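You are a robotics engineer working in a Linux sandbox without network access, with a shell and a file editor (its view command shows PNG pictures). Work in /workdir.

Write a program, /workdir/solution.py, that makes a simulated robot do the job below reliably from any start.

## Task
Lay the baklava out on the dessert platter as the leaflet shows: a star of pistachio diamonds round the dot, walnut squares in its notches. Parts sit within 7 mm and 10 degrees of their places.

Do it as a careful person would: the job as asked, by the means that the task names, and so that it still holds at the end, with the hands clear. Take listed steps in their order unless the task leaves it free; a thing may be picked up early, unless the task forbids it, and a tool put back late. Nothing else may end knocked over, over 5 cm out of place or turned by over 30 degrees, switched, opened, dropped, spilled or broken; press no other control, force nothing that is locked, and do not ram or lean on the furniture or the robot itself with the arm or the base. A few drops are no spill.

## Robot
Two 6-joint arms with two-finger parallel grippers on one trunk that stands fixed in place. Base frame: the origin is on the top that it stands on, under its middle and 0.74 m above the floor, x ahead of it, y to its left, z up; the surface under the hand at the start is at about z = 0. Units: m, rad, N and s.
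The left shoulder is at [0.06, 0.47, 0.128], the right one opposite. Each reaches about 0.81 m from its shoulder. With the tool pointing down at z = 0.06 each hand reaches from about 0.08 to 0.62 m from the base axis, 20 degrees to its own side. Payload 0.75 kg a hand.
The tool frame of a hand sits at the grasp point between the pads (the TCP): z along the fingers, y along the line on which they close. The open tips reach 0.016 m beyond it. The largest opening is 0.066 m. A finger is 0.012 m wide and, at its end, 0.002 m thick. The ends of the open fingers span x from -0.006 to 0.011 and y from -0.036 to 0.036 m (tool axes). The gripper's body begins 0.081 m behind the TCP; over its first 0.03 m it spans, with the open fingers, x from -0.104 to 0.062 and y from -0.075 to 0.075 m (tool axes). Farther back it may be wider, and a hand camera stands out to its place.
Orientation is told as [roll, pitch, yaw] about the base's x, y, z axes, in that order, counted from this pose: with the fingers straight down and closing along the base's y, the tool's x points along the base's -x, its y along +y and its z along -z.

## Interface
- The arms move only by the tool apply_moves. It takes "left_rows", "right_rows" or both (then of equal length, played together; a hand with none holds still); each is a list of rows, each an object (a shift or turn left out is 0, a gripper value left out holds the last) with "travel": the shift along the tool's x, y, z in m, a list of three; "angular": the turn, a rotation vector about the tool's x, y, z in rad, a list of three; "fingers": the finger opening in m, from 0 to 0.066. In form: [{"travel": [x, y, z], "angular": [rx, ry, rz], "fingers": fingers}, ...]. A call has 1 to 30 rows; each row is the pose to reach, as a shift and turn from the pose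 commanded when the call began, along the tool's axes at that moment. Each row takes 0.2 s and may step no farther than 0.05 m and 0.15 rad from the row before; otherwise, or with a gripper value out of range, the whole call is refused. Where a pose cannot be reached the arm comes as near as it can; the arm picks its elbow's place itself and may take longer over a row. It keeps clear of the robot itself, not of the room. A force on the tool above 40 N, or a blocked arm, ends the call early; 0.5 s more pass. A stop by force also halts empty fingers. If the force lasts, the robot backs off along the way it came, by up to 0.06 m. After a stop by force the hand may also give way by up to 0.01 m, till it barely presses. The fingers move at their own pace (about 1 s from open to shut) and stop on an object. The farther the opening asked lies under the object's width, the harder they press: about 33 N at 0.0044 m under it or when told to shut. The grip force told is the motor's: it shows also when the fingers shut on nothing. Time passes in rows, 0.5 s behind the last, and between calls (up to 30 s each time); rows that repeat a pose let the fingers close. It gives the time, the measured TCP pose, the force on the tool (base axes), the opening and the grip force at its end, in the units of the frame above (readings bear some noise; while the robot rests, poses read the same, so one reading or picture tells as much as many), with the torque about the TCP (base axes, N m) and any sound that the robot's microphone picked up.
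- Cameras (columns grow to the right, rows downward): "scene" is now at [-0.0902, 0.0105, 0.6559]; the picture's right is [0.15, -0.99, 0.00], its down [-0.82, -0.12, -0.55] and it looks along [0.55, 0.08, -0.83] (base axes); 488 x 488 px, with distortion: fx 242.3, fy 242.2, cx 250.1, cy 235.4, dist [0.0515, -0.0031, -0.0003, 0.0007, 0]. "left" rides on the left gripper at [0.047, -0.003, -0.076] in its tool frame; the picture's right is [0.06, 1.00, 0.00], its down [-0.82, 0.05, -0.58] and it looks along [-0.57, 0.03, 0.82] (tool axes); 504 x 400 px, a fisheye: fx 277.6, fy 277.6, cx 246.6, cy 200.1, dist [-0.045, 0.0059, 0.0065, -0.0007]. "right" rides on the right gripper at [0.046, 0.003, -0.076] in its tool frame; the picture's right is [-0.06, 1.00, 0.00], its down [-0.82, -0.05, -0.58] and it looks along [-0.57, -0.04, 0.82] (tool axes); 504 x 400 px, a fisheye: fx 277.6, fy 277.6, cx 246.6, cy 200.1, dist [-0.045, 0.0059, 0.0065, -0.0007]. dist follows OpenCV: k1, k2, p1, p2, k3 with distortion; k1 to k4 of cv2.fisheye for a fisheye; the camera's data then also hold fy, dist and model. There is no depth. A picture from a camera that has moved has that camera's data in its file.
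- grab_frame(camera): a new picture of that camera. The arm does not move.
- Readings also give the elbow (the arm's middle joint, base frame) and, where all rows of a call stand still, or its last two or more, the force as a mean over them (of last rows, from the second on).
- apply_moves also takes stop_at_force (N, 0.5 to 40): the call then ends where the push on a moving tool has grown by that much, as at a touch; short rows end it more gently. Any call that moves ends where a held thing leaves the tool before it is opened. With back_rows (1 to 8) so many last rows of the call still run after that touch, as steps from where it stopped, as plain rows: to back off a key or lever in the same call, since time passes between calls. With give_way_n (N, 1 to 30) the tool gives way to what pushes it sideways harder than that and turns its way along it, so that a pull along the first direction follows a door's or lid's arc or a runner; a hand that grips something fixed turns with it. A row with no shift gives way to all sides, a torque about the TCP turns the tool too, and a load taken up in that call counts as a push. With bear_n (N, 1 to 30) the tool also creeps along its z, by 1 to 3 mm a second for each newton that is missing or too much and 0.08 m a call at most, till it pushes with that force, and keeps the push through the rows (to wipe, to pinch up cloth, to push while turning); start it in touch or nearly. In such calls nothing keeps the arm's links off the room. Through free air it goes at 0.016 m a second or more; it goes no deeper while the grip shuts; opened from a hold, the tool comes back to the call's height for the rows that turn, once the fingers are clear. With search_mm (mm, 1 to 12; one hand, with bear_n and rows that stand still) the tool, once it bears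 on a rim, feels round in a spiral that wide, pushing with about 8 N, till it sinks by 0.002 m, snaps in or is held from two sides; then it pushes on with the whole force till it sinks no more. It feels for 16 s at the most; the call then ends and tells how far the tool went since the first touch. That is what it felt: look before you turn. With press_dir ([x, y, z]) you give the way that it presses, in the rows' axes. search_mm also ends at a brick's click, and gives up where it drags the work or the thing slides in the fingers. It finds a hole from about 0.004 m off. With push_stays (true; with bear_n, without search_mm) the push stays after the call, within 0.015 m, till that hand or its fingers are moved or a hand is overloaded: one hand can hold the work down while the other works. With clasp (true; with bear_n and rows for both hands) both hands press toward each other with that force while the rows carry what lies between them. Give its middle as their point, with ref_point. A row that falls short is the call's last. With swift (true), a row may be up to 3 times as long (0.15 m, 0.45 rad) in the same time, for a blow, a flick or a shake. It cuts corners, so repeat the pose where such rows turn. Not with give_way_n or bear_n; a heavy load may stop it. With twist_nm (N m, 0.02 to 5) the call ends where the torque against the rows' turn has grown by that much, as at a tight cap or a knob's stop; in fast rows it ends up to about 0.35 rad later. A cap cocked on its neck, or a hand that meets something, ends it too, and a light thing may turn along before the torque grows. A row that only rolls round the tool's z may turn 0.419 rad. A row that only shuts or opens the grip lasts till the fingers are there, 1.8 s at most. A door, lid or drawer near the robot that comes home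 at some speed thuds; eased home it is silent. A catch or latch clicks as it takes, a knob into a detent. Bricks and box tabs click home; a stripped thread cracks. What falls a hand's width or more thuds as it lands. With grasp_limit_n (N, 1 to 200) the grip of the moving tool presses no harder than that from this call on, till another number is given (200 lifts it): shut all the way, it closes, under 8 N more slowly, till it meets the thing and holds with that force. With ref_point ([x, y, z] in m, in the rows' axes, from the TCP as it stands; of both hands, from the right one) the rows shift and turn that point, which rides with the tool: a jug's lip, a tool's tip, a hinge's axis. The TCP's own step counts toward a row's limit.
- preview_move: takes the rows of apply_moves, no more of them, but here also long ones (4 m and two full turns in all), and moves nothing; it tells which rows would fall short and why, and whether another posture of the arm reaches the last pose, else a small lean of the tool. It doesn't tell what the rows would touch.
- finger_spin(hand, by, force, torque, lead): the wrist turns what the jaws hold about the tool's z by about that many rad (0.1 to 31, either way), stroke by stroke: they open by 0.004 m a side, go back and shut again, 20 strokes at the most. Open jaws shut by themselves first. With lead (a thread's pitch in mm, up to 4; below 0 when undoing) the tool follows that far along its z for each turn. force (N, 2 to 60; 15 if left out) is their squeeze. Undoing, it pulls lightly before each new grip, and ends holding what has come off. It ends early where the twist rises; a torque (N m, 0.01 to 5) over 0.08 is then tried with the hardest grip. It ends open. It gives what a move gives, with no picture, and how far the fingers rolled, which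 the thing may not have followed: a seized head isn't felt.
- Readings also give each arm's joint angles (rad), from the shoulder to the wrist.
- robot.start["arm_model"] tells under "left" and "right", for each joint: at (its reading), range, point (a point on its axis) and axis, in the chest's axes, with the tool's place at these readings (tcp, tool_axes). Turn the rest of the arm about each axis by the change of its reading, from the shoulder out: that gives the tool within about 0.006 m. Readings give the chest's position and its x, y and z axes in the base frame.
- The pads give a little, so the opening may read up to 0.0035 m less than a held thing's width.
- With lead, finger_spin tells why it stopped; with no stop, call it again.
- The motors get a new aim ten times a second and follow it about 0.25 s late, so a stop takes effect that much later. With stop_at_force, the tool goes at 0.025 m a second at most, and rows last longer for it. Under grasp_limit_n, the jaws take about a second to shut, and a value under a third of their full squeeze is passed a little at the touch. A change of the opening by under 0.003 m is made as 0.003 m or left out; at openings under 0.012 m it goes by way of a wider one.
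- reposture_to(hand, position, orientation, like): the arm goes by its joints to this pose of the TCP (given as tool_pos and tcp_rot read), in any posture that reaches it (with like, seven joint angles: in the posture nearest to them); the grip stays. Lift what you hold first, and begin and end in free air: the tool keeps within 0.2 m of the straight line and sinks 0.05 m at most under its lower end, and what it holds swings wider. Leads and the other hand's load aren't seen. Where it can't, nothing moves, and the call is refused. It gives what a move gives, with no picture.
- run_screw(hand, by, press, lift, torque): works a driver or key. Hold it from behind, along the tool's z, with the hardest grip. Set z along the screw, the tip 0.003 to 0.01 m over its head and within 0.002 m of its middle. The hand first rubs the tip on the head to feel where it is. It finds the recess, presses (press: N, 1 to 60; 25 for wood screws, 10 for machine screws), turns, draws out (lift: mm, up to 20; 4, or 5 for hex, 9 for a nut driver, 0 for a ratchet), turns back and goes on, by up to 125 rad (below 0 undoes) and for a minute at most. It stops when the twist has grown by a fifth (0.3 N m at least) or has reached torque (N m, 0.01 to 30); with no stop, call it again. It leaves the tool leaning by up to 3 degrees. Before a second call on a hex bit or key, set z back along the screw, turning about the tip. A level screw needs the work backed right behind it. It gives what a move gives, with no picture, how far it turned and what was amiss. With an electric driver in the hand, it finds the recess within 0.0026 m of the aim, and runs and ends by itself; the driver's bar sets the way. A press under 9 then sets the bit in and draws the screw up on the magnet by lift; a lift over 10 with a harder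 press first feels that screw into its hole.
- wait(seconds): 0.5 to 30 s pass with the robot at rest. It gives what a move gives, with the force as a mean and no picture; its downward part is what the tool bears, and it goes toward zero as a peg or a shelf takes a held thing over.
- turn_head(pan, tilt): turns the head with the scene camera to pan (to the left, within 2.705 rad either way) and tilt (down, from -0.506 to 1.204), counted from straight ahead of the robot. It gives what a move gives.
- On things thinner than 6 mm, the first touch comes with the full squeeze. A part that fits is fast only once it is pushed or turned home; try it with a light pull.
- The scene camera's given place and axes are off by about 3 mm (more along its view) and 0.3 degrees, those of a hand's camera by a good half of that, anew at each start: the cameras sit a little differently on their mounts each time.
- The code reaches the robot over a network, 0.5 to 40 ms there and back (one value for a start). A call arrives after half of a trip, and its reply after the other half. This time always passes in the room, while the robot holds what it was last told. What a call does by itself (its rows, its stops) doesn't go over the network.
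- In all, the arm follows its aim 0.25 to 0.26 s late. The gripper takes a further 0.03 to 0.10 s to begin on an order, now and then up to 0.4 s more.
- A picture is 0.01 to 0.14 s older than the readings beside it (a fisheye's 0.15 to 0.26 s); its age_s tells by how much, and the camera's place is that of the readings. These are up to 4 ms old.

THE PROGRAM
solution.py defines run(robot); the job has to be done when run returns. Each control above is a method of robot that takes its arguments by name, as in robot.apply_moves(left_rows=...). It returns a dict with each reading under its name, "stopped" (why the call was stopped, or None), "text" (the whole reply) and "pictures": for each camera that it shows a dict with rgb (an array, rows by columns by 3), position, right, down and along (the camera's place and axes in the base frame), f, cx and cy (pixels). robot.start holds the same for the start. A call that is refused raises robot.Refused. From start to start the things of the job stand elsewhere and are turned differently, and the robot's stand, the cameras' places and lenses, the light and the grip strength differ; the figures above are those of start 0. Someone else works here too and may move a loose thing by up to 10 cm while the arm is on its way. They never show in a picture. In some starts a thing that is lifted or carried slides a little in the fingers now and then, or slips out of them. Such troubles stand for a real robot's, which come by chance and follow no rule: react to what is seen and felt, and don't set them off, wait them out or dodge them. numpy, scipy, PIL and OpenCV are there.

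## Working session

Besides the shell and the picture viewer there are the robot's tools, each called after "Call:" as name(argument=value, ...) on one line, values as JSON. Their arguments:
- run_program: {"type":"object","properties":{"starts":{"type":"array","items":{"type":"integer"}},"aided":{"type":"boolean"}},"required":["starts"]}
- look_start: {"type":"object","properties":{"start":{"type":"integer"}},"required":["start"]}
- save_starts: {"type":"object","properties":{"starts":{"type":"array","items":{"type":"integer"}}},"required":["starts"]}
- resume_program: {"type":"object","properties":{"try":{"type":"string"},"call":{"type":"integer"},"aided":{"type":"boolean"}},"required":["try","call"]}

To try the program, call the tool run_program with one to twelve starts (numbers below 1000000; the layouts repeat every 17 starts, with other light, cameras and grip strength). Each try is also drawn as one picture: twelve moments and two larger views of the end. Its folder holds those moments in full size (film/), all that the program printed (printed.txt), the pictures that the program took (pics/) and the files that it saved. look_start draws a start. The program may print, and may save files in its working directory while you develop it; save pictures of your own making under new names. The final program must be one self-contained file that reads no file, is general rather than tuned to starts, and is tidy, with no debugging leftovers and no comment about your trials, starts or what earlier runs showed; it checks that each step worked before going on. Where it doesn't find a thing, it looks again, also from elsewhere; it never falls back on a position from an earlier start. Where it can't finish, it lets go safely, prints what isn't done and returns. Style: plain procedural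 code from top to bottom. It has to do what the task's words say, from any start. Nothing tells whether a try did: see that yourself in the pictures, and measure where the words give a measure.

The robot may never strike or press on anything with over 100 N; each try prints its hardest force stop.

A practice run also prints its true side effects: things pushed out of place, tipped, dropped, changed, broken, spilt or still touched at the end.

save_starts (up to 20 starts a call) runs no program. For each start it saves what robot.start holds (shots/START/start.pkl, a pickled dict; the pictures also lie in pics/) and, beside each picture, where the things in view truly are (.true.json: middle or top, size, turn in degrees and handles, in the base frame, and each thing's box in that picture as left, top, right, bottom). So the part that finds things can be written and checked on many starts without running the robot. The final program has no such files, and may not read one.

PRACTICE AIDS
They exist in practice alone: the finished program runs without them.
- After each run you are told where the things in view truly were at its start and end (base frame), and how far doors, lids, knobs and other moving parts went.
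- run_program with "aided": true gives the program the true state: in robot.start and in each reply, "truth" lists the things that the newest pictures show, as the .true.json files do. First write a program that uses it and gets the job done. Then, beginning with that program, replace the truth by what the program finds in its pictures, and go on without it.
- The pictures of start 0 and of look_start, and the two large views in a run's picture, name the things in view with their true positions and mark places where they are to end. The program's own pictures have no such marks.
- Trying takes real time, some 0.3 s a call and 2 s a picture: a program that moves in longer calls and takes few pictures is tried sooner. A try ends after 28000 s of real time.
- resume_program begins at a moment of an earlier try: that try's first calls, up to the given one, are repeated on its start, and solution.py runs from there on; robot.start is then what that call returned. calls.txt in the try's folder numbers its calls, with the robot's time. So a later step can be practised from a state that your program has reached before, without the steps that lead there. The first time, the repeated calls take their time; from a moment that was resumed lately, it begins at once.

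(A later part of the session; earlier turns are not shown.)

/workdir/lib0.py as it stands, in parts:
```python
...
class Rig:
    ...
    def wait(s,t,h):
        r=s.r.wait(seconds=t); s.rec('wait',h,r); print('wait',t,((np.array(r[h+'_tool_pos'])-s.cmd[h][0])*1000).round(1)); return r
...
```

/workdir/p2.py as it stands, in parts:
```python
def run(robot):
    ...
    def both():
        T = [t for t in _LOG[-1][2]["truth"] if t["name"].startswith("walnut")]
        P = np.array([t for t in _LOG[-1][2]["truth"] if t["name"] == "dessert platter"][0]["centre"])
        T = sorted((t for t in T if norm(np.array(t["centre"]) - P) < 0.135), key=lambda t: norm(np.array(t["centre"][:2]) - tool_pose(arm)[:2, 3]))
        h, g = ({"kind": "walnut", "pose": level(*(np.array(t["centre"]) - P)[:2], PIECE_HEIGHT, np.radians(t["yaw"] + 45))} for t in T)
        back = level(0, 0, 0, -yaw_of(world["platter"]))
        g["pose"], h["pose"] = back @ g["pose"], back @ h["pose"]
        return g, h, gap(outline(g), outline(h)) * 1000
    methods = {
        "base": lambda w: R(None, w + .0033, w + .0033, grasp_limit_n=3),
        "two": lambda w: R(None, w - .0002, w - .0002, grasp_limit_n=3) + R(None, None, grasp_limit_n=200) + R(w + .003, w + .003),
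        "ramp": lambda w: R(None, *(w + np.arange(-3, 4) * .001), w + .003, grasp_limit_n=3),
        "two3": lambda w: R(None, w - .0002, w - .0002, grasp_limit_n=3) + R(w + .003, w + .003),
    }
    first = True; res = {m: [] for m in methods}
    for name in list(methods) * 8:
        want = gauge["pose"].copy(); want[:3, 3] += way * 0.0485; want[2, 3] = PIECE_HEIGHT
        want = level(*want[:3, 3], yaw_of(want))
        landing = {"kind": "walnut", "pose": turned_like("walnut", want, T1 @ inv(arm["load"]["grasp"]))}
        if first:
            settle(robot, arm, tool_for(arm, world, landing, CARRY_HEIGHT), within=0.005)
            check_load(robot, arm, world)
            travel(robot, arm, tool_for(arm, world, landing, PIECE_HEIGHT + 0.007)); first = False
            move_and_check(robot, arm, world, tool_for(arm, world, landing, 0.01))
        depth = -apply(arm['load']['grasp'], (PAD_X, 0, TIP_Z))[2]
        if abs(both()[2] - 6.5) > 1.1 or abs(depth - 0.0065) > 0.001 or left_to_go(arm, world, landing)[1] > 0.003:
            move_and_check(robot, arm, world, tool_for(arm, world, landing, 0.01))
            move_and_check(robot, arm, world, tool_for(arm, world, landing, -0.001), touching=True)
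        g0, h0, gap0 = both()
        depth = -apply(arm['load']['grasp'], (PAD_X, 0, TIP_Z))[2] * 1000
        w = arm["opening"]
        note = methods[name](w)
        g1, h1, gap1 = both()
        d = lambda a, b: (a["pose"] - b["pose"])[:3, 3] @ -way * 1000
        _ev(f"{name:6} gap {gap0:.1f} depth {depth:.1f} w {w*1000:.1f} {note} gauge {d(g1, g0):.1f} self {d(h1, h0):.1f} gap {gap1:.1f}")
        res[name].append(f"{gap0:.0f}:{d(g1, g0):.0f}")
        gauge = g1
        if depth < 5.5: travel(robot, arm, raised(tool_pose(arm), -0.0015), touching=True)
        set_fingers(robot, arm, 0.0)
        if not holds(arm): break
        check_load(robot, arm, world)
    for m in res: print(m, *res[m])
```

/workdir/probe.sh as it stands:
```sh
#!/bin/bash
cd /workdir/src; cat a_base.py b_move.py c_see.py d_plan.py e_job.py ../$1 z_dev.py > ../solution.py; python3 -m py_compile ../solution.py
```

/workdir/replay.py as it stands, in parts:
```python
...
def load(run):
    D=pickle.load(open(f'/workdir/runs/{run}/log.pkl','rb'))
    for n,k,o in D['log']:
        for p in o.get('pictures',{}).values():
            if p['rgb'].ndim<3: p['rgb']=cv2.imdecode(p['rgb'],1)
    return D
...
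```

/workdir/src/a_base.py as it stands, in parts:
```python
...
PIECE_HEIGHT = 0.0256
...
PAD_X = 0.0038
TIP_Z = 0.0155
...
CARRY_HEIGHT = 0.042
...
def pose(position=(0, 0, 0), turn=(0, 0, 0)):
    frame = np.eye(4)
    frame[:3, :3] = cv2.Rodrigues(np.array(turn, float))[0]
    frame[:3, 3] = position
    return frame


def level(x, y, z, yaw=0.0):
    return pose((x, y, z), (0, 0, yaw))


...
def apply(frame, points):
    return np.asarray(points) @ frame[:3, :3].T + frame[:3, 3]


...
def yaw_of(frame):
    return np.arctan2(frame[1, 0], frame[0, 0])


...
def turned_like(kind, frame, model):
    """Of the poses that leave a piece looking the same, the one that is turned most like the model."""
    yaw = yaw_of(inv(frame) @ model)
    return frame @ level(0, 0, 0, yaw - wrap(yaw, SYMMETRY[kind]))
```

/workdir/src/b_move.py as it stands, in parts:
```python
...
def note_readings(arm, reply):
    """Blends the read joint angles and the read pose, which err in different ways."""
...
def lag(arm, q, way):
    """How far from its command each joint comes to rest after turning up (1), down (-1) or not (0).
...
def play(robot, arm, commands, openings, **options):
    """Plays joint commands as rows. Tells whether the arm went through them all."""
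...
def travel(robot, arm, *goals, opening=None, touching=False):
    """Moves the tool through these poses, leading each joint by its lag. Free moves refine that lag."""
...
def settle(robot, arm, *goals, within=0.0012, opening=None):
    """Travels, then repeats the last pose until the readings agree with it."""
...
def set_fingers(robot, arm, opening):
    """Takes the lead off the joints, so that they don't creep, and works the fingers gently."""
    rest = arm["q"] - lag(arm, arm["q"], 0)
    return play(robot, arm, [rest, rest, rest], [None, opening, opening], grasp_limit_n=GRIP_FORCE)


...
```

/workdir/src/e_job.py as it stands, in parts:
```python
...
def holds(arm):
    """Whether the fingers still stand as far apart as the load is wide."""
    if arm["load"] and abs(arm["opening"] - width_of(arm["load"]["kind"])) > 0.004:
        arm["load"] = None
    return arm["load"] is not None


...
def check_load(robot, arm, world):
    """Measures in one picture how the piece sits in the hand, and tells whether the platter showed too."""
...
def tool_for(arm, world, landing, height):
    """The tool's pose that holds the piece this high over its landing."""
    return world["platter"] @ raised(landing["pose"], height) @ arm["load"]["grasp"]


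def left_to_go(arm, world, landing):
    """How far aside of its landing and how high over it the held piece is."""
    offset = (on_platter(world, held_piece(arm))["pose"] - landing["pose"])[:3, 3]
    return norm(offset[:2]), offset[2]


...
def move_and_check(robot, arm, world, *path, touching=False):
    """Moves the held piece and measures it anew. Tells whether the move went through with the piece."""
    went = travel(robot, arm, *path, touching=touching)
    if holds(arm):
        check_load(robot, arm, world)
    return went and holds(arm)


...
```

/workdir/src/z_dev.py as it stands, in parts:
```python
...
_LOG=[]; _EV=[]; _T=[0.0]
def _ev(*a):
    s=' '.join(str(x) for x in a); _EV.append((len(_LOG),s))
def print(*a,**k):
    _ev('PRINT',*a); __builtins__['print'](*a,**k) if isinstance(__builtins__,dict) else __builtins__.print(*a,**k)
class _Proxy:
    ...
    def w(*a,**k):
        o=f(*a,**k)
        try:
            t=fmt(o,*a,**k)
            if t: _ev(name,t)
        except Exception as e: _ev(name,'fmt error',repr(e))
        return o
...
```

```bash
cd /workdir && cat > d6.py <<'E'
import pickle,sys,numpy as np
for run in sys.argv[1:]:
    L=pickle.load(open(f'runs/{run}/log.pkl','rb'))['log']
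    prev=None
    for i,(n,k,o) in enumerate(L):
        T=o.get('truth') or []
        P=[t for t in T if t['name']=='dessert platter']
        if not P or 'time_s' not in o: continue
        W=sorted([[round(c*1000) for c in t['centre']]+[t['yaw'],t['tilt']] for t in T if 'baklava' in t['name'] and np.hypot(*(np.array(t['centre'])-P[0]['centre'])[:2])<0.13],key=lambda w:np.hypot(*(np.array(w[:2])/1000-o['right_tool_pos'][:2])))
        if n=='apply_moves' and len(W)==2 and prev:
            r=k.get('right_rows') or k['left_rows']
            if np.abs(np.subtract(W[1],prev[1]))[:2].max()>0 or o['stopped']: print(run[-3:],i+1,len(r),[round(x['fingers']*1000,1) for x in r if 'fingers' in x][-1:],k.get('grasp_limit_n'),'w',po['right_width'],o['right_width'],'dt %.1f'%(o['time_s']-po['time_s']),prev,'->',np.subtract(W,prev).astype(int).tolist(),np.round((np.array(o['right_tool_pos'])-po['right_tool_pos'])*1000,1),(o['stopped'] or ''))
        if len(W)==2: prev=W
        po=o
E
python3 d6.py 011_start1 011_start16 011_start0 | sed 's/\.0,/,/g;s/\.0\]/]/g;s/, /,/g'
```

```text
rt1 43 3 [44.9] 3 w 0.0416 0.0444 dt 1.3 [[244,-76,22,-1,1],[291,-77,22,-90,0]] -> [[0,0,0,0,-1],[2,-1,0,-1,0]] [ 0.   0.1 -0.2] 
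rt1 50 3 [41.4] 3 w 0.0416 0.0424 dt 1.8 [[244,-80,22,-1,1],[293,-78,22,-91,0]] -> [[0,0,0,0,-1],[3,1,0,0,0]] [0.8 0.3 0.1] 
rt1 51 2 [] 200 w 0.0424 0.0398 dt 1.2 [[244,-80,22,-1,0],[296,-77,22,-91,0]] -> [[1,1,0,0,0],[0,0,0,0,0]] [1.  0.5 0.3] stopped in row 2 (right hand): the held thing left the tool; the commanded pose is now the measured one
t16 50 2 [44.3] None w 0.0394 0.0446 dt 1.2 [[294,-87,22,2,0],[342,-86,22,-88,0]] -> [[0,1,0,0,0],[1,1,0,0,0]] [0.4 0.6 0. ] 
t16 53 9 [44.3] 3 w 0.0413 0.0454 dt 3.4 [[294,-87,22,2,0],[343,-85,22,-88,0]] -> [[1,1,0,0,0],[3,0,0,0,0]] [-0.2  0.4  0.2] 
t16 60 3 [41.4] 3 w 0.0416 0.0424 dt 1.9 [[296,-87,23,1,3],[346,-85,22,-88,0]] -> [[0,1,-1,0,-3],[2,0,0,-1,0]] [-0.2  0.3  0. ] 
rt0 54 3 [44.5] 3 w 0.0412 0.0442 dt 1.4 [[300,-23,23,-176,3],[294,25,22,-176,0]] -> [[0,0,-1,0,-3],[0,2,0,-1,0]] [-0.5 -0.2  0.1] 
rt0 72 9 [44.4] 3 w 0.0414 0.0454 dt 3.3 [[300,-20,22,-173,0],[294,27,22,-177,0]] -> [[0,0,0,0,0],[0,2,0,0,0]] [0.  0.3 0.1] 
rt0 89 3 [45.3] 3 w 0.042 0.0451 dt 1.3 [[299,-19,22,-174,0],[294,29,22,-177,0]] -> [[0,1,0,0,0],[0,4,0,-2,0]] [-0.1 -0.1 -0.1] 
rt0 98 2 [45.1] None w 0.0421 0.0451 dt 1.0 [[298,-15,22,-176,0],[294,33,22,-179,0]] -> [[0,0,0,0,0],[0,1,0,0,0]] [0.  0.  0.1] 
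rt0 105 9 [45] 3 w 0.042 0.0459 dt 3.4 [[297,-15,22,-175,0],[294,34,22,-179,0]] -> [[0,0,0,0,0],[1,3,0,359,0]] [ 0.  -0.1  0.1] 
rt0 113 2 [45.6] None w 0.0426 0.0455 dt 1.0 [[299,-11,22,-176,1],[295,37,22,180,0]] -> [[0,0,0,0,-1],[0,1,0,-1,0]] [0.1 0.1 0.1] 
rt0 116 3 [45.4] 3 w 0.0421 0.0447 dt 1.9 [[299,-11,22,-176,0],[295,38,22,179,0]] -> [[0,0,0,0,0],[0,3,0,0,0]] [0.  0.1 0.2] 
rt0 151 9 [45.1] 3 w 0.0421 0.0451 dt 2.6 [[300,-6,22,-180,0],[295,41,22,179,0]] -> [[0,0,0,0,0],[0,2,0,-1,0]] [-0.1  0.7  0.3] 
rt0 152 3 [] None w 0.0451 0.0449 dt 1.1 [[300,-6,22,-180,0],[295,43,22,178,0]] -> [[0,0,0,0,0],[0,1,0,0,0]] [ 0.5 -0.1 -1.4] 
rt0 159 3 [42.4] 3 w 0.0426 0.0417 dt 2.2 [[299,-5,22,180,0],[295,44,22,178,0]] -> [[0,0,0,0,0],[1,4,0,0,0]] [-0.3  0.1 -0.1] 
rt0 165 4 [] None w 0.042 0.0419 dt 1.5 [[301,0,31,180,1],[296,48,22,178,0]] -> [[0,0,-9,-1,-1],[0,1,0,0,0]] [ 0.4  0.2 -9.4] 
rt0 167 3 [45.2] 3 w 0.0419 0.0447 dt 1.9 [[301,0,22,179,0],[296,49,22,178,0]] -> [[0,0,0,0,0],[0,4,0,0,0]] [0.  0.  0.1] 
rt0 176 2 [44.9] None w 0.0419 0.0449 dt 0.9 [[300,4,22,179,1],[296,53,22,178,0]] -> [[0,0,0,0,-1],[0,1,0,0,0]] [ 0.2 -0.1  0. ] 
rt0 202 9 [44.9] 3 w 0.0419 0.0449 dt 2.5 [[298,5,22,-180,0],[296,54,22,178,0]] -> [[0,0,0,0,0],[0,1,0,-1,0]] [0.  0.7 0.2] 
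rt0 206 2 [44.6] None w 0.0398 0.0447 dt 0.9 [[297,5,22,180,0],[296,55,22,177,0]] -> [[0,0,0,0,0],[1,0,0,0,0]] [-0.1  0.8  0.1] 
rt0 222 3 [] None w 0.0451 0.0451 dt 1.1 [[302,7,22,-179,0],[297,55,22,177,0]] -> [[0,0,0,0,0],[0,1,0,0,0]] [-0.5 -0.3 -1.9] 
rt0 233 3 [45.2] 3 w 0.0419 0.0449 dt 1.4 [[301,7,22,178,0],[297,56,22,177,0]] -> [[0,0,0,0,0],[0,1,0,0,0]] [0.  0.1 0.1] 
rt0 236 3 [41.7] 3 w 0.0419 0.0428 dt 1.9 [[301,7,22,178,0],[297,57,22,177,0]] -> [[1,1,0,-1,0],[0,3,0,-1,0]] [0.2 1.1 0.1] 
rt0 243 4 [] None w 0.0421 0.042 dt 1.6 [[300,13,32,178,2],[297,60,22,176,0]] -> [[1,2,-7,0,0],[1,1,0,1,0]] [ 0.5  1.6 -6. ] 
rt0 245 9 [45] 3 w 0.042 0.0449 dt 2.6 [[301,15,25,178,2],[298,61,22,177,0]] -> [[0,0,-3,0,-2],[0,2,0,-1,0]] [0.1 0.1 0. ] 
rt0 253 2 [44.4] None w 0.0395 0.0445 dt 1.0 [[302,14,22,177,0],[298,63,22,176,0]] -> [[0,0,0,0,0],[0,2,0,0,0]] [ 0.  -0.1  0.1] 
```

```bash
cd /workdir && python3 - <<'E'
s=open('p2.py').read()
i=s.index('    methods = {'); j=s.index('    first = True; res')
s=s[:i]+'''    def Q(f, **k):
        rest = arm["q"] - lag(arm, arm["q"], 0)
        play(robot, arm, [rest], [None])
        t0 = _LOG[-1][2]["time_s"]
        o = robot.apply_moves(right_rows=[{"travel": [0, 0, -0.0012], "fingers": float(f)}], **k)
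        arm["aim"] = arm["aim"] @ pose((0, 0, -0.0012))
        robot.grab_frame(camera="right")
        p = robot.wait(seconds=1.0); note_readings(arm, p)
        return f"[call {len(_LOG)-1} dt {o['time_s']-t0:.1f} {o['right_width']*1000:.1f} {o['right_finger_force']} -> {p['right_width']*1000:.1f}]"
    methods = {
        "move": lambda w: Q(w + .0033, grasp_limit_n=3),
        "near": lambda w: Q(w + .0033, grasp_limit_n=3),
        "lim6": lambda w: Q(w + .0033, grasp_limit_n=6.5),
        "nokey": lambda w: Q(w + .0033),
    }
'''+s[j:]
s=s.replace('''        set_fingers(robot, arm, 0.0)
''','''        set_fingers(robot, arm, 0.0375 if name == "move" else 0.0)
''').replace("list(methods) * 8","list(methods) * 7").replace("0.0485","0.048").replace("both()[2] - 6.5","both()[2] - 6.0")
open('p3.py','w').write(s)
E
./probe.sh p3.py
```

```text
(no output)
```

Call:
run_program(starts=[16,0], aided=true)

```text
start 16: the program ran to its end; ended at 257 s after 257 calls; force stops 0; side effects: baklava square is still touched; picture: runs/012_start16/film.png
truly, at the start (base frame, m): dessert platter middle [0.341, -0.053, 0.008], turned -88.0 degrees; pistachio baklava middle [0.185, 0.309, 0.018], turned -92.0 degrees; pistachio baklava middle [0.178, 0.204, 0.018], turned -93.0 degrees; pistachio baklava middle [0.255, 0.308, 0.018], turned -96.0 degrees; pistachio baklava middle [0.254, 0.198, 0.018], turned -95.0 degrees; pistachio baklava middle [0.333, 0.305, 0.018], turned -88.0 degrees; pistachio baklava middle [0.327, 0.196, 0.018], turned -92.0 degrees; pistachio baklava middle [0.403, 0.302, 0.018], turned -91.0 degrees; pistachio baklava middle [0.403, 0.196, 0.018], turned -96.0 degrees; walnut baklava middle [0.277, -0.287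, 0.018], turned -102.0 degrees; walnut baklava middle [0.264, -0.37, 0.018], turned -104.0 degrees; walnut baklava middle [0.347, -0.299, 0.018], turned -99.0 degrees; walnut baklava middle [0.334, -0.379, 0.018], turned -101.0 degrees; walnut baklava middle [0.421, -0.312, 0.018], turned -103.0 degrees; walnut baklava middle [0.408, -0.393, 0.018], turned -96.0 degrees; walnut baklava middle [0.494, -0.322, 0.018], turned -96.0 degrees
truly, at the end (base frame, m): dessert platter middle [0.341, -0.053, 0.008], turned -88.0 degrees; pistachio baklava middle [0.185, 0.309, 0.018], turned -92.0 degrees; pistachio baklava middle [0.178, 0.204, 0.018], turned -93.0 degrees; pistachio baklava middle [0.255, 0.308, 0.018], turned -96.0 degrees; pistachio baklava middle [0.254, 0.198, 0.018], turned -95.0 degrees; pistachio baklava middle [0.333, 0.305, 0.018], turned -88.0 degrees; pistachio baklava middle [0.327, 0.196, 0.018], turned -92.0 degrees; pistachio baklava middle [0.403, 0.302, 0.018], turned -91.0 degrees; pistachio baklava middle [0.403, 0.196, 0.018], turned -96.0 degrees; walnut baklava middle [0.344, -0.087, 0.022], turned -87.0 degrees; walnut baklava middle [0.264, -0.37, 0.018], turned -104.0 degrees; walnut baklava middle [0.299, -0.09, 0.022], turned -1.0 degrees; walnut baklava middle [0.334, -0.379, 0.018], turned -101.0 degrees; walnut baklava middle [0.421, -0.312, 0.018], turned -103.0 degrees; walnut baklava middle [0.408, -0.393, 0.018], turned -96.0 degrees; walnut baklava middle [0.494, -0.322, 0.018], turned -96.0 degrees
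move 6:1 7:0 6:0 7:0 7:0 6:0 7:0
near 7:0 6:0 7:0 6:1 7:0 6:0 5:0
lim6 7:0 6:0 6:0 6:1 7:0 7:0
nokey 7:0 6:0 7:0 6:0 7:0 8:0
calls 257 pics 94 sim 256.5 cpu 20 stops []
n=0 blobs [] yaw 3.4

start 0: the program ran to its end; ended at 292 s after 301 calls; force stops 0; side effects: baklava square is still touched; picture: runs/012_start0/film.png
truly, at the start (base frame, m): dessert platter middle [0.293, 0.056, 0.008], turned 4.0 degrees; pistachio baklava middle [0.273, 0.431, 0.018], turned -91.0 degrees; pistachio baklava middle [0.268, 0.326, 0.018], turned -92.0 degrees; pistachio baklava middle [0.344, 0.432, 0.018], turned -96.0 degrees; pistachio baklava middle [0.345, 0.322, 0.018], turned -94.0 degrees; pistachio baklava middle [0.422, 0.43, 0.018], turned -87.0 degrees; pistachio baklava middle [0.418, 0.321, 0.018], turned -91.0 degrees; pistachio baklava middle [0.492, 0.427, 0.018], turned -91.0 degrees; pistachio baklava middle [0.494, 0.321, 0.018], turned -96.0 degrees; walnut baklava middle [0.179, -0.181, 0.018], turned -101.0 degrees; walnut baklava middle [0.166, -0.263, 0.018], turned -103.0 degrees; walnut baklava middle [0.248, -0.192, 0.018], turned -98.0 degrees; walnut baklava middle [0.237, -0.272, 0.018], turned -100.0 degrees; walnut baklava middle [0.323, -0.203, 0.018], turned -102.0 degrees; walnut baklava middle [0.311, -0.284, 0.018], turned -96.0 degrees; walnut baklava middle [0.396, -0.212, 0.018], turned -96.0 degrees
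truly, at the end (base frame, m): dessert platter middle [0.293, 0.056, 0.008], turned 4.0 degrees; pistachio baklava middle [0.273, 0.431, 0.018], turned -91.0 degrees; pistachio baklava middle [0.268, 0.326, 0.018], turned -92.0 degrees; pistachio baklava middle [0.344, 0.432, 0.018], turned -96.0 degrees; pistachio baklava middle [0.345, 0.322, 0.018], turned -94.0 degrees; pistachio baklava middle [0.422, 0.43, 0.018], turned -87.0 degrees; pistachio baklava middle [0.418, 0.321, 0.018], turned -91.0 degrees; pistachio baklava middle [0.492, 0.427, 0.018], turned -91.0 degrees; pistachio baklava middle [0.494, 0.321, 0.018], turned -96.0 degrees; walnut baklava middle [0.179, -0.181, 0.018], turned -101.0 degrees; walnut baklava middle [0.166, -0.263, 0.018], turned -103.0 degrees; walnut baklava middle [0.295, 0.033, 0.022], turned -180.0 degrees; walnut baklava middle [0.237, -0.272, 0.018], turned -100.0 degrees; walnut baklava middle [0.297, -0.016, 0.022], turned -176.0 degrees; walnut baklava middle [0.311, -0.284, 0.018], turned -96.0 degrees; walnut baklava middle [0.396, -0.212, 0.018], turned -96.0 degrees
move 6:1 7:0 5:0 5:0 5:0 4:0 7:0
near 7:1 4:0 6:0 6:0 5:3 5:0 4:0
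lim6 4:0 6:2 4:0 5:0 6:0 5:0 5:0
nokey 6:0 5:0 6:0 6:0 4:0 6:2 6:0
calls 301 pics 112 sim 292.1 cpu 23 stops []
n=0 blobs [] yaw 0.5
```

```bash
cd /workdir && grep -h ' gap ' runs/012_start0/events.txt | cut -c1-120; grep -h ' gap ' runs/012_start16/events.txt | cut -c1-120 | head -12; python3 d6.py 012_start16 012_start0 | sed 's/\.0,/,/g;s/\.0\]/]/g;s/, /,/g'
```

```text
50 move   gap 5.9 depth 7.2 w 41.7 [call 49 dt 1.2 44.7 0.0 -> 44.7] gauge 1.0 self -1.0 gap 7.9
56 near   gap 6.9 depth 6.9 w 41.3 [call 55 dt 1.3 44.2 0.0 -> 44.2] gauge 1.0 self 0.0 gap 7.9
66 lim6   gap 3.8 depth 6.1 w 41.4 [call 65 dt 1.2 44.4 0.1 -> 44.4] gauge 0.0 self 0.0 gap 3.8
76 nokey  gap 5.7 depth 5.1 w 41.4 [call 75 dt 1.3 44.5 0.1 -> 44.5] gauge 0.0 self 0.0 gap 5.7
83 move   gap 7.0 depth 5.8 w 41.6 [call 82 dt 1.2 44.7 0.1 -> 44.7] gauge 0.0 self 0.0 gap 7.0
93 near   gap 3.6 depth 5.4 w 41.7 [call 92 dt 0.7 44.7 0.0 -> 44.7] gauge 0.0 self 0.0 gap 3.6
100 lim6   gap 5.6 depth 5.8 w 41.9 [call 99 dt 1.3 44.9 0.1 -> 44.9] gauge 2.0 self 1.0 gap 6.3
110 nokey  gap 4.7 depth 4.8 w 41.4 [call 109 dt 1.3 44.5 0.1 -> 44.5] gauge 0.0 self 0.0 gap 4.7
117 move   gap 5.0 depth 6.4 w 42.1 [call 116 dt 1.2 45.2 0.1 -> 45.2] gauge 0.0 self 0.0 gap 5.0
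123 near   gap 6.0 depth 5.8 w 42.0 [call 122 dt 1.3 44.9 0.1 -> 44.9] gauge 0.0 self 0.0 gap 6.0
133 lim6   gap 3.6 depth 5.0 w 41.9 [call 132 dt 1.2 44.9 0.0 -> 44.9] gauge 0.0 self 0.0 gap 3.6
140 nokey  gap 5.6 depth 5.9 w 41.7 [call 139 dt 1.2 44.7 0.0 -> 44.7] gauge 0.0 self 0.0 gap 5.6
150 move   gap 5.4 depth 5.8 w 41.9 [call 149 dt 0.8 44.9 0.1 -> 44.9] gauge 0.0 self 0.0 gap 5.4
160 near   gap 6.0 depth 4.7 w 41.9 [call 159 dt 1.3 44.9 0.1 -> 44.9] gauge 0.0 self 0.0 gap 5.7
171 lim6   gap 5.4 depth 5.6 w 42.0 [call 170 dt 0.7 44.9 0.1 -> 44.9] gauge 0.0 self 0.0 gap 5.4
177 nokey  gap 6.4 depth 5.7 w 42.1 [call 176 dt 1.2 45.1 0.1 -> 45.1] gauge 0.0 self 0.0 gap 6.4
187 move   gap 5.1 depth 5.5 w 42.0 [call 186 dt 1.2 44.9 0.1 -> 44.9] gauge 0.0 self 1.0 gap 4.1
198 near   gap 4.6 depth 5.6 w 42.0 [call 197 dt 1.3 44.9 0.1 -> 44.9] gauge 3.0 self 0.0 gap 7.2
208 lim6   gap 6.0 depth 5.0 w 42.0 [call 207 dt 1.3 44.9 0.1 -> 44.9] gauge 0.0 self -1.0 gap 7.3
219 nokey  gap 3.6 depth 4.1 w 41.9 [call 218 dt 1.2 44.8 0.0 -> 44.8] gauge 0.0 self 0.0 gap 3.6
230 move   gap 4.0 depth 4.6 w 41.7 [call 229 dt 1.3 44.7 0.0 -> 44.7] gauge 0.0 self 0.0 gap 4.0
241 near   gap 5.1 depth 5.6 w 42.4 [call 240 dt 1.3 45.5 0.0 -> 45.5] gauge 0.0 self 0.0 gap 5.1
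251 lim6   gap 4.7 depth 5.0 w 42.3 [call 250 dt 1.2 45.4 0.0 -> 45.4] gauge 0.0 self 0.0 gap 4.7
258 nokey  gap 5.7 depth 6.0 w 42.4 [call 257 dt 1.2 45.2 0.1 -> 45.2] gauge 2.0 self 1.0 gap 6.7
268 move   gap 7.4 depth 5.9 w 42.3 [call 267 dt 0.8 45.4 0.1 -> 45.4] gauge 0.0 self 0.0 gap 7.4
278 near   gap 4.1 depth 5.5 w 42.3 [call 277 dt 1.3 45.4 0.1 -> 45.4] gauge 0.0 self 0.0 gap 4.1
288 lim6   gap 5.1 depth 5.4 w 42.3 [call 287 dt 1.3 45.4 0.1 -> 45.4] gauge 0.0 self 1.0 gap 4.1
299 nokey  gap 5.6 depth 6.9 w 43.1 [call 298 dt 1.2 46.1 0.0 -> 46.1] gauge 0.0 self 0.0 gap 5.6
47 move   gap 6.0 depth 8.1 w 41.6 [call 46 dt 1.2 44.8 0.1 -> 44.8] gauge 1.0 self 0.0 gap 6.6
53 near   gap 6.6 depth 7.1 w 41.6 [call 52 dt 0.7 44.6 0.1 -> 44.6] gauge 0.0 self 0.0 gap 6.6
59 lim6   gap 6.6 depth 6.5 w 41.6 [call 58 dt 1.3 44.6 0.1 -> 44.6] gauge 0.0 self 0.0 gap 6.6
65 nokey  gap 6.6 depth 6.0 w 41.6 [call 64 dt 1.3 44.6 0.1 -> 44.6] gauge 0.0 self 0.0 gap 6.6
75 move   gap 7.4 depth 5.4 w 41.6 [call 74 dt 0.8 44.6 0.0 -> 44.6] gauge 0.0 self 0.0 gap 7.4
86 near   gap 6.4 depth 6.5 w 41.6 [call 85 dt 1.3 44.8 0.1 -> 44.8] gauge 0.0 self 0.0 gap 6.4
92 lim6   gap 6.4 depth 6.0 w 41.8 [call 91 dt 1.3 44.8 0.2 -> 44.8] gauge 0.0 self 0.1 gap 6.3
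98 nokey  gap 6.3 depth 5.6 w 41.8 [call 97 dt 1.2 44.8 0.0 -> 44.8] gauge 0.0 self 0.0 gap 6.3
108 move   gap 6.3 depth 5.2 w 41.8 [call 107 dt 0.8 44.8 0.1 -> 44.8] gauge 0.0 self 0.0 gap 6.3
119 near   gap 6.7 depth 5.3 w 41.8 [call 118 dt 1.3 44.8 0.1 -> 44.8] gauge 0.0 self 1.0 gap 5.3
130 lim6   gap 6.3 depth 4.1 w 41.8 [call 129 dt 1.3 45.1 0.0 -> 45.1] gauge 0.0 self 0.0 gap 6.3
137 nokey  gap 6.7 depth 5.6 w 42.7 [call 136 dt 1.3 45.6 0.2 -> 45.6] gauge 0.0 self 0.0 gap 6.7
t16 45 1 [44.9] 3 w 0.0416 0.0448 dt 1.2 [[293,-88,22,3,1],[341,-87,22,-87,0]] -> [[0,0,0,-1,-1],[1,0,0,0,0]] [0.  0.  0.1] 
t16 152 1 [46.2] 3 w 0.0429 0.0462 dt 1.3 [[293,-89,22,1,0],[342,-87,22,-87,0]] -> [[0,0,0,0,0],[1,0,0,0,0]] [0.2 0.  0.2] 
t16 162 1 [46] 6.5 w 0.0427 0.0456 dt 1.3 [[294,-90,22,1,1],[343,-87,22,-87,0]] -> [[0,0,0,0,-1],[1,0,0,0,0]] [0.1 0.  0.1] 
rt0 48 1 [45] 3 w 0.0417 0.0447 dt 1.2 [[300,-25,22,-176,0],[294,24,22,-177,0]] -> [[0,0,0,0,0],[1,1,0,0,0]] [0.4 0.8 0.3] 
rt0 54 1 [44.6] 3 w 0.0413 0.0442 dt 1.3 [[300,-24,22,-176,0],[295,25,22,-177,0]] -> [[0,0,0,0,0],[0,1,0,0,0]] [-0.7 -1.   0.4] 
rt0 98 1 [45.2] 6.5 w 0.0419 0.0449 dt 1.3 [[297,-22,22,-173,0],[295,26,22,-177,0]] -> [[0,0,0,0,0],[0,2,0,-1,0]] [-0.1  0.   0.1] 
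rt0 196 1 [45.3] 3 w 0.042 0.0449 dt 1.3 [[301,-19,22,-176,0],[295,28,22,-178,0]] -> [[0,0,0,0,0],[0,3,0,-1,0]] [-0.2 -0.2  0.1] 
rt0 256 1 [45.7] None w 0.0424 0.0452 dt 1.2 [[298,-17,22,-175,0],[295,31,22,-179,0]] -> [[0,0,0,-1,0],[0,2,0,-1,0]] [-0.2 -0.4  0.1] 
```

```bash
cd /workdir && python3 - <<'E'
s=open('p3.py').read()
i=s.index('    def Q(f'); 
s=s[:i]+'''    def Q(f, up=0.0, **k):
        t0 = _LOG[-1][2]["time_s"]
        o = robot.apply_moves(right_rows=[{"travel": [0, 0, -up], "fingers": float(f)}], **k)
        arm["aim"] = arm["aim"] @ pose((0, 0, -up)); note_readings(arm, o)
        return f"[dt {o['time_s']-t0:.1f} {o['right_width']*1000:.1f} {o['right_finger_force']}]"
    methods = {
        "shut": (0.0, lambda w: Q(w + .0033, grasp_limit_n=3)),
        "pos": (0.0408, lambda w: Q(w + .0033, grasp_limit_n=3)),
        "pos2": (0.0400, lambda w: Q(w + .0033, grasp_limit_n=3)),
        "poslift": (0.0408, lambda w: Q(w + .0033, grasp_limit_n=200)),
        "up": (0.0, lambda w: Q(w + .0033, 0.0012, grasp_limit_n=3)),
    }
    first = True; res = {m: [] for m in methods}; names = list(methods) * 9
    for name, after in zip(names, names[1:]):
        want = gauge["pose"].copy(); want[:3, 3] += way * 0.047; want[2, 3] = PIECE_HEIGHT
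        want = level(*want[:3, 3], yaw_of(want))
        landing = {"kind": "walnut", "pose": turned_like("walnut", want, T1 @ inv(arm["load"]["grasp"]))}
        if first:
            settle(robot, arm, tool_for(arm, world, landing, CARRY_HEIGHT), within=0.005)
            check_load(robot, arm, world)
            travel(robot, arm, tool_for(arm, world, landing, PIECE_HEIGHT + 0.007)); first = False
            move_and_check(robot, arm, world, tool_for(arm, world, landing, 0.01))
        G = lambda g, h, _: (h["pose"] - g["pose"])[:3, 3] @ way * 1000 - 41.5
        for _ in range(2):
            if abs(G(*both()) - 5.5) > 1.1 or left_to_go(arm, world, landing)[1] > 0.003:
                move_and_check(robot, arm, world, tool_for(arm, world, landing, 0.01))
                move_and_check(robot, arm, world, tool_for(arm, world, landing, -0.001), touching=True)
        play(robot, arm, [arm["q"] - lag(arm, arm["q"], 0)], [None])
        g0, h0, gap0 = both(); gap0 = G(g0, h0, 0)
        depth = -apply(arm['load']['grasp'], (PAD_X, 0, TIP_Z))[2] * 1000
        w = arm["opening"]; f = _LOG[-1][2]["right_finger_force"]
        note = methods[name][1](w)
        g1, h1, gap1 = both()
        d = lambda a, b: (a["pose"] - b["pose"])[:3, 3] @ -way * 1000
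        _ev(f"{name:7} gap {gap0:.1f} depth {depth:.1f} w {w*1000:.1f} {f} {note} gauge {d(g1, g0):.1f} self {d(h1, h0):.1f}")
        res[name].append(f"{gap0:.0f}:{d(g1, g0):.0f}{'*' if note[4]=='1' else ''}")
        gauge = g1
        level_tool = world["platter"] @ turned_like("walnut", h1["pose"], landing["pose"]) @ grasp
        if abs(depth - 6.2) > 0.8 or w > 0.0421: travel(robot, arm, level_tool, touching=True)
        set_fingers(robot, arm, methods[after][0])
        if not holds(arm): break
        check_load(robot, arm, world)
    for m in res: print(m, *res[m])
'''
open('p4.py','w').write(s)
E
./probe.sh p4.py
```

```text
(no output)
```

Call:
run_program(starts=[1,0], aided=true)

```text
start 1: the program ran to its end; ended at 356 s after 379 calls; force stops 0; side effects: baklava square is still touched; picture: runs/013_start1/film.png
truly, at the start (base frame, m): dessert platter middle [0.292, -0.044, 0.008], turned 89.0 degrees; pistachio baklava middle [0.212, 0.322, 0.018], turned -93.0 degrees; pistachio baklava middle [0.202, 0.217, 0.018], turned -95.0 degrees; pistachio baklava middle [0.283, 0.319, 0.018], turned -98.0 degrees; pistachio baklava middle [0.278, 0.209, 0.018], turned -96.0 degrees; pistachio baklava middle [0.36, 0.314, 0.018], turned -90.0 degrees; pistachio baklava middle [0.351, 0.205, 0.018], turned -94.0 degrees; pistachio baklava middle [0.43, 0.309, 0.018], turned -93.0 degrees; pistachio baklava middle [0.427, 0.203, 0.018], turned -98.0 degrees; walnut baklava middle [0.239, -0.304, 0.018], turned -96.0 degrees; walnut baklava middle [0.235, -0.387, 0.018], turned -98.0 degrees; walnut baklava middle [0.31, -0.308, 0.018], turned -93.0 degrees; walnut baklava middle [0.306, -0.389, 0.018], turned -95.0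 degrees; walnut baklava middle [0.385, -0.312, 0.018], turned -97.0 degrees; walnut baklava middle [0.381, -0.394, 0.018], turned -90.0 degrees; walnut baklava middle [0.459, -0.314, 0.018], turned -90.0 degrees
truly, at the end (base frame, m): dessert platter middle [0.292, -0.044, 0.008], turned 89.0 degrees; pistachio baklava middle [0.212, 0.322, 0.018], turned -93.0 degrees; pistachio baklava middle [0.202, 0.217, 0.018], turned -95.0 degrees; pistachio baklava middle [0.283, 0.319, 0.018], turned -98.0 degrees; pistachio baklava middle [0.278, 0.209, 0.018], turned -96.0 degrees; pistachio baklava middle [0.36, 0.314, 0.018], turned -90.0 degrees; pistachio baklava middle [0.351, 0.205, 0.018], turned -94.0 degrees; pistachio baklava middle [0.43, 0.309, 0.018], turned -93.0 degrees; pistachio baklava middle [0.427, 0.203, 0.018], turned -98.0 degrees; walnut baklava middle [0.32, -0.076, 0.022], turned -91.0 degrees; walnut baklava middle [0.235, -0.387, 0.018], turned -98.0 degrees; walnut baklava middle [0.369, -0.077, 0.022], turned -1.0 degrees; walnut baklava middle [0.306, -0.389, 0.018], turned -95.0 degrees; walnut baklava middle [0.385, -0.312, 0.018], turned -97.0 degrees; walnut baklava middle [0.381, -0.394, 0.018], turned -90.0 degrees; walnut baklava middle [0.459, -0.314, 0.018], turned -90.0 degrees
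shut 6:2* 7:0* 5:4* 5:3* 5:1* 5:2 5:4* 6:3* 5:1*
pos 7:0* 5:1* 6:2* 5:0 7:0* 5:3* 5:1* 5:0 5:1
pos2 6:0* 7:3* 6:1* 6:2* 6:1* 5:3* 5:4* 5:1* 6:1*
poslift 8:0* 6:2* 6:0* 6:0* 7:0* 5:2* 5:1* 6:1* 5:3*
up 4:4* 6:3* 6:0* 6:4* 7:4* 5:3* 6:0* 6:2*
calls 379 pics 121 sim 356.1 cpu 31 stops [(62, 'stopped in row 3 (right hand): the held '), (108, 'stopped in row 3 (right hand): the held '), (138, 'stopped in row 1 (right hand): the held '), (239, 'stopped in row 3 (right hand): the held '), (259, 'stopped in row 3 (right hand): the held '), (329, 'stopped in row 1 (right hand): the held '), (354, 'stopped in row 3 (right hand): the held '), (368, 'stopped in row 3 (right hand): the held ')]
n=0 blobs [] yaw -1.1

start 0: the program ran to its end; ended at 200 s after 175 calls; force stops 0; side effects: none; picture: runs/013_start0/film.png
truly, at the start (base frame, m): dessert platter middle [0.293, 0.056, 0.008], turned 4.0 degrees; pistachio baklava middle [0.273, 0.431, 0.018], turned -91.0 degrees; pistachio baklava middle [0.268, 0.326, 0.018], turned -92.0 degrees; pistachio baklava middle [0.344, 0.432, 0.018], turned -96.0 degrees; pistachio baklava middle [0.345, 0.322, 0.018], turned -94.0 degrees; pistachio baklava middle [0.422, 0.43, 0.018], turned -87.0 degrees; pistachio baklava middle [0.418, 0.321, 0.018], turned -91.0 degrees; pistachio baklava middle [0.492, 0.427, 0.018], turned -91.0 degrees; pistachio baklava middle [0.494, 0.321, 0.018], turned -96.0 degrees; walnut baklava middle [0.179, -0.181, 0.018], turned -101.0 degrees; walnut baklava middle [0.166, -0.263, 0.018], turned -103.0 degrees; walnut baklava middle [0.248, -0.192, 0.018], turned -98.0 degrees; walnut baklava middle [0.237, -0.272, 0.018], turned -100.0 degrees; walnut baklava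 middle [0.323, -0.203, 0.018], turned -102.0 degrees; walnut baklava middle [0.311, -0.284, 0.018], turned -96.0 degrees; walnut baklava middle [0.396, -0.212, 0.018], turned -96.0 degrees
truly, at the end (base frame, m): dessert platter middle [0.293, 0.056, 0.008], turned 4.0 degrees; pistachio baklava middle [0.273, 0.431, 0.018], turned -91.0 degrees; pistachio baklava middle [0.268, 0.326, 0.018], turned -92.0 degrees; pistachio baklava middle [0.344, 0.432, 0.018], turned -96.0 degrees; pistachio baklava middle [0.345, 0.322, 0.018], turned -94.0 degrees; pistachio baklava middle [0.422, 0.43, 0.018], turned -87.0 degrees; pistachio baklava middle [0.418, 0.321, 0.018], turned -91.0 degrees; pistachio baklava middle [0.492, 0.427, 0.018], turned -91.0 degrees; pistachio baklava middle [0.494, 0.321, 0.018], turned -96.0 degrees; walnut baklava middle [0.179, -0.181, 0.018], turned -101.0 degrees; walnut baklava middle [0.166, -0.263, 0.018], turned -103.0 degrees; walnut baklava middle [0.29, 0.05, 0.022], turned -171.0 degrees; walnut baklava middle [0.237, -0.272, 0.018], turned -100.0 degrees; walnut baklava middle [0.293, 0.005, 0.022], turned -164.0 degrees; walnut baklava middle [0.311, -0.284, 0.018], turned -96.0 degrees; walnut baklava middle [0.396, -0.212, 0.018], turned -96.0 degrees
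shut 5:4* 6:0 7:2*
pos 8:0* 6:0* 6:2*
pos2 6:1 7:0 6:2*
poslift 6:2* 5:3* 7:1*
up 5:3* 6:3* 7:0*
calls 175 pics 58 sim 199.8 cpu 18 stops [(68, 'stopped in row 3 (right hand): the held '), (111, 'stopped in row 3 (right hand): the held ')]
n=0 blobs [] yaw 1.0
```

```bash
cd /workdir && grep -h ' gap ' runs/013_start1/events.txt runs/013_start0/events.txt| awk '{print}' | sort -k2,2 -k6,6n | cut -c1-110; grep -B4 -A3 'recover' runs/013_start1/events.txt | cut -c1-150 | head -30
```

```text
104 pos     gap 5.5 depth 3.9 w 41.2 5.0 [dt 1.2 44.2 0.0] gauge 0.0 self 0.0
55 pos     gap 7.5 depth 4.0 w 41.6 2.5 [dt 1.2 44.4 0.0] gauge 0.0 self 1.0
145 pos     gap 6.5 depth 4.5 w 39.6 19.5 [dt 1.2 42.6 0.2] gauge 2.0 self 0.0
58 pos     gap 7.6 depth 4.7 w 41.4 3.2 [dt 1.3 44.4 0.2] gauge 0.0 self 0.0
151 pos     gap 5.6 depth 5.0 w 42.0 1.7 [dt 1.2 44.9 0.0] gauge 2.0 self 0.0
180 pos     gap 5.5 depth 5.0 w 41.6 2.5 [dt 0.8 44.4 0.2] gauge 0.0 self 0.0
248 pos     gap 5.5 depth 5.0 w 39.6 18.6 [dt 1.2 42.8 0.1] gauge 3.0 self 0.0
101 pos     gap 5.5 depth 5.3 w 41.6 1.8 [dt 1.2 44.6 0.0] gauge 1.0 self 0.0
321 pos     gap 5.5 depth 5.7 w 41.8 2.4 [dt 0.7 44.8 0.1] gauge 0.0 self -1.0
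216 pos     gap 6.5 depth 5.9 w 41.6 2.6 [dt 1.2 44.4 0.0] gauge 0.0 self 1.0
293 pos     gap 5.5 depth 5.9 w 41.6 2.5 [dt 1.2 44.6 0.0] gauge 1.0 self 0.0
363 pos     gap 5.5 depth 6.6 w 41.6 3.6 [dt 0.8 44.6 0.0] gauge 1.0 self 0.0
109 pos2    gap 6.6 depth 2.8 w 41.7 2.2 [dt 0.8 44.7 0.1] gauge 0.0 self 0.0
154 pos2    gap 6.5 depth 3.7 w 41.4 2.6 [dt 1.2 44.4 0.1] gauge 1.0 self 0.0
60 pos2    gap 6.5 depth 3.7 w 41.4 3.1 [dt 1.2 44.4 0.2] gauge 0.0 self 1.0
160 pos2    gap 5.5 depth 3.8 w 41.3 3.7 [dt 1.3 44.2 0.0] gauge 2.0 self 0.0
185 pos2    gap 6.5 depth 4.7 w 41.4 3.1 [dt 1.2 44.4 0.0] gauge 2.0 self 0.0
220 pos2    gap 5.5 depth 4.8 w 41.2 4.7 [dt 1.3 44.2 0.0] gauge 1.0 self 0.0
257 pos2    gap 5.5 depth 5.0 w 41.6 2.6 [dt 1.2 44.4 0.1] gauge 3.0 self 1.0
325 pos2    gap 5.5 depth 5.0 w 41.6 4.7 [dt 1.2 44.4 0.1] gauge 1.0 self 0.0
106 pos2    gap 6.5 depth 5.1 w 41.4 3.0 [dt 1.3 44.4 0.1] gauge 3.0 self 0.0
67 pos2    gap 5.6 depth 5.5 w 42.0 1.4 [dt 0.7 44.9 0.1] gauge 1.0 self 0.0
297 pos2    gap 5.5 depth 5.7 w 41.6 3.0 [dt 1.2 44.4 0.0] gauge 4.0 self 0.0
367 pos2    gap 6.5 depth 6.2 w 41.8 3.0 [dt 1.2 44.8 0.1] gauge 1.0 self 0.0
75 poslift gap 7.5 depth 2.8 w 39.6 19.4 [dt 1.2 42.6 0.0] gauge 0.0 self -1.0
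120 poslift gap 4.6 depth 3.5 w 39.3 27.5 [dt 1.2 42.4 0.6] gauge 3.0 self -1.0
117 poslift gap 6.5 depth 4.1 w 39.6 19.4 [dt 1.2 42.6 0.1] gauge 2.0 self 0.0
225 poslift gap 6.5 depth 4.5 w 41.2 3.9 [dt 1.2 44.2 0.0] gauge 0.0 self 0.0
194 poslift gap 6.5 depth 4.9 w 41.6 2.4 [dt 1.2 44.4 0.0] gauge 0.0 self 0.0
77 poslift gap 5.6 depth 5.0 w 39.5 27.0 [dt 1.2 42.6 0.1] gauge 2.0 self -1.0
336 poslift gap 6.5 depth 5.1 w 39.6 19.2 [dt 1.2 42.6 0.2] gauge 1.0 self 0.0
159 poslift gap 6.5 depth 5.5 w 41.6 2.2 [dt 1.2 44.4 0.1] gauge 0.0 self 0.0
268 poslift gap 5.5 depth 5.5 w 39.6 19.1 [dt 1.2 42.6 0.1] gauge 2.0 self 0.0
305 poslift gap 5.5 depth 5.8 w 41.6 2.9 [dt 1.2 44.8 0.0] gauge 1.0 self 0.0
377 poslift gap 4.5 depth 5.8 w 39.8 20.2 [dt 1.3 42.8 0.0] gauge 3.0 self 0.0
165 poslift gap 6.6 depth 6.7 w 41.9 2.3 [dt 1.2 44.9 0.0] gauge 1.0 self 0.0
95 shut    gap 5.5 depth 4.5 w 41.4 3.5 [dt 0.7 44.5 0.1] gauge 0.0 self -1.0
142 shut    gap 6.5 depth 5.0 w 41.4 3.7 [dt 1.3 44.4 0.1] gauge 2.0 self 0.0
134 shut    gap 5.5 depth 5.1 w 41.6 3.0 [dt 1.3 44.8 0.1] gauge 4.0 self 0.0
207 shut    gap 5.5 depth 5.2 w 41.6 2.0 [dt 1.2 44.4 0.1] gauge 1.0 self 0.0
92 shut    gap 6.5 depth 5.2 w 41.6 2.7 [dt 1.2 44.8 0.0] gauge 0.0 self 0.0
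172 shut    gap 5.5 depth 5.5 w 41.4 3.0 [dt 1.2 44.4 0.0] gauge 3.0 self 0.0
50 shut    gap 4.5 depth 5.6 w 41.2 4.3 [dt 1.3 44.2 0.1] gauge 4.0 self 0.0
238 shut    gap 5.5 depth 5.7 w 41.6 2.2 [dt 0.7 44.4 0.0] gauge 2.0 self 0.0
313 shut    gap 6.5 depth 5.7 w 41.6 3.0 [dt 1.2 44.8 0.1] gauge 3.0 self 0.0
285 shut    gap 5.5 depth 6.1 w 41.4 2.9 [dt 1.2 44.4 0.1] gauge 4.0 self 0.0
353 shut    gap 5.5 depth 6.4 w 41.6 2.9 [dt 1.2 44.8 0.0] gauge 1.0 self 0.0
46 shut    gap 6.5 depth 7.4 w 41.4 3.1 [dt 1.2 44.4 0.0] gauge 2.0 self 0.0
86 up      gap 4.6 depth 2.9 w 41.4 3.3 [dt 1.2 44.4 0.1] gauge 3.0 self 0.0
129 up      gap 5.6 depth 3.4 w 41.2 4.7 [dt 1.3 44.1 0.0] gauge 3.0 self 0.0
173 up      gap 6.5 depth 4.3 w 41.3 4.1 [dt 1.3 44.2 0.0] gauge 0.0 self 2.0
276 up      gap 5.5 depth 4.6 w 41.6 2.8 [dt 1.2 44.8 0.1] gauge 3.0 self 0.0
163 up      gap 6.5 depth 5.3 w 41.6 2.4 [dt 1.3 44.4 0.0] gauge 0.0 self 0.0
199 up      gap 6.5 depth 5.5 w 41.4 2.6 [dt 1.3 44.4 0.0] gauge 4.0 self 0.0
84 up      gap 4.5 depth 5.5 w 41.4 2.9 [dt 1.2 44.8 0.0] gauge 4.0 self 0.0
230 up      gap 6.5 depth 5.9 w 41.4 3.1 [dt 1.2 44.4 0.0] gauge 4.0 self 0.0
309 up      gap 6.5 depth 5.9 w 41.8 2.5 [dt 1.2 44.8 0.0] gauge 0.0 self 0.0
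126 up      gap 6.5 depth 6.2 w 41.6 2.2 [dt 1.2 44.4 0.1] gauge 3.0 self 0.0
345 up      gap 6.5 depth 6.9 w 41.6 1.9 [dt 1.1 44.6 0.1] gauge 2.0 self 0.0
58 left_to_go 0.1 -0.4
58 left_to_go 0.1 -0.4
60 pos2    gap 6.5 depth 3.7 w 41.4 3.1 [dt 1.2 44.4 0.2] gauge 0.0 self 1.0
61 travel right True goal [240.7, -64.7, 42.9] err [1.0, 1.3, 2.0] rot [0.3, -0.3, 0.1] w 0.0444 t 81.6
64 recover right
64 set_fingers 0.0408 -> 0.0396 at [239.7, -67.4, 85.9]
65 follow s 0.64 [240.0, -70.1, 73.0] moved [-0.0, 2.6, -1.2] rot [1.6, 0.3, 0.1] n [2.2, 1.3]
65 measure_platter right True [283.8, -39.0, 8.0] yaw -1.0 tilt [-1.4, 2.3] drop 0.8
--
104 left_to_go 1.9 -0.6
104 left_to_go 1.9 -0.6
106 pos2    gap 6.5 depth 5.1 w 41.4 3.0 [dt 1.3 44.4 0.1] gauge 3.0 self 0.0
107 travel right True goal [247.0, -64.6, 42.9] err [0.1, 0.6, 0.2] rot [0.2, 0.1, -0.0] w 0.0444 t 121.7
110 recover right
110 set_fingers 0.0408 -> 0.0396 at [244.9, -66.7, 83.9]
111 follow s 0.62 [245.0, -69.9, 72.6] moved [-0.1, 0.5, -0.9] rot [1.7, -0.0, -0.1] n [3.1, 1.7]
111 measure_platter right True [283.8, -38.8, 8.0] yaw -1.0 tilt [-1.5, 2.2] drop 0.9
--
135 travel right True goal [255.8, -66.3, 42.9] err [-0.9, 0.5, 0.0] rot [0.2, -0.2, -0.3] w 0.0448 t 146.0
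136 set_fingers 0.0408 -> 0.04 at [254.8, -66.4, 43.3]
137 follow s 0.72 [254.9, -69.6, 33.0] moved [-0.3, 0.3, 0.1] rot [2.8, -0.3, 0.1] n [1.5, -1.1]
137 measure_platter right True [284.7, -37.4, 8.0] yaw -1.0 tilt [-1.3, 2.4] drop 1.3
140 recover right
140 travel right False goal [259.4, -66.4, 53.8] err [-4.6, -1.5, 29.5] rot [-0.1, 1.8, -0.1] w 0.0396 t 149.5
141 follow s 0.62 [255.1, -71.3, 72.5] moved [0.2, 0.0, -0.6] rot [1.8, 0.4, 1.0] n [2.2, -1.7]
141 measure_platter right True [284.6, -38.0, 8.0] yaw -1.0 tilt [-1.3, 2.5] drop 0.7
--
236 follow s 0.88 [279.3, -69.3, 33.1] moved [0.0, 0.1, 0.0] rot [-0.9, -0.1, -0.3] n [0.1, 1.1]
236 measure_platter right True [285.4, -37.7, 8.0] yaw -1.1 tilt [-1.4, 2.5] drop 1.0
236 left_to_go 1.1 -0.1
```

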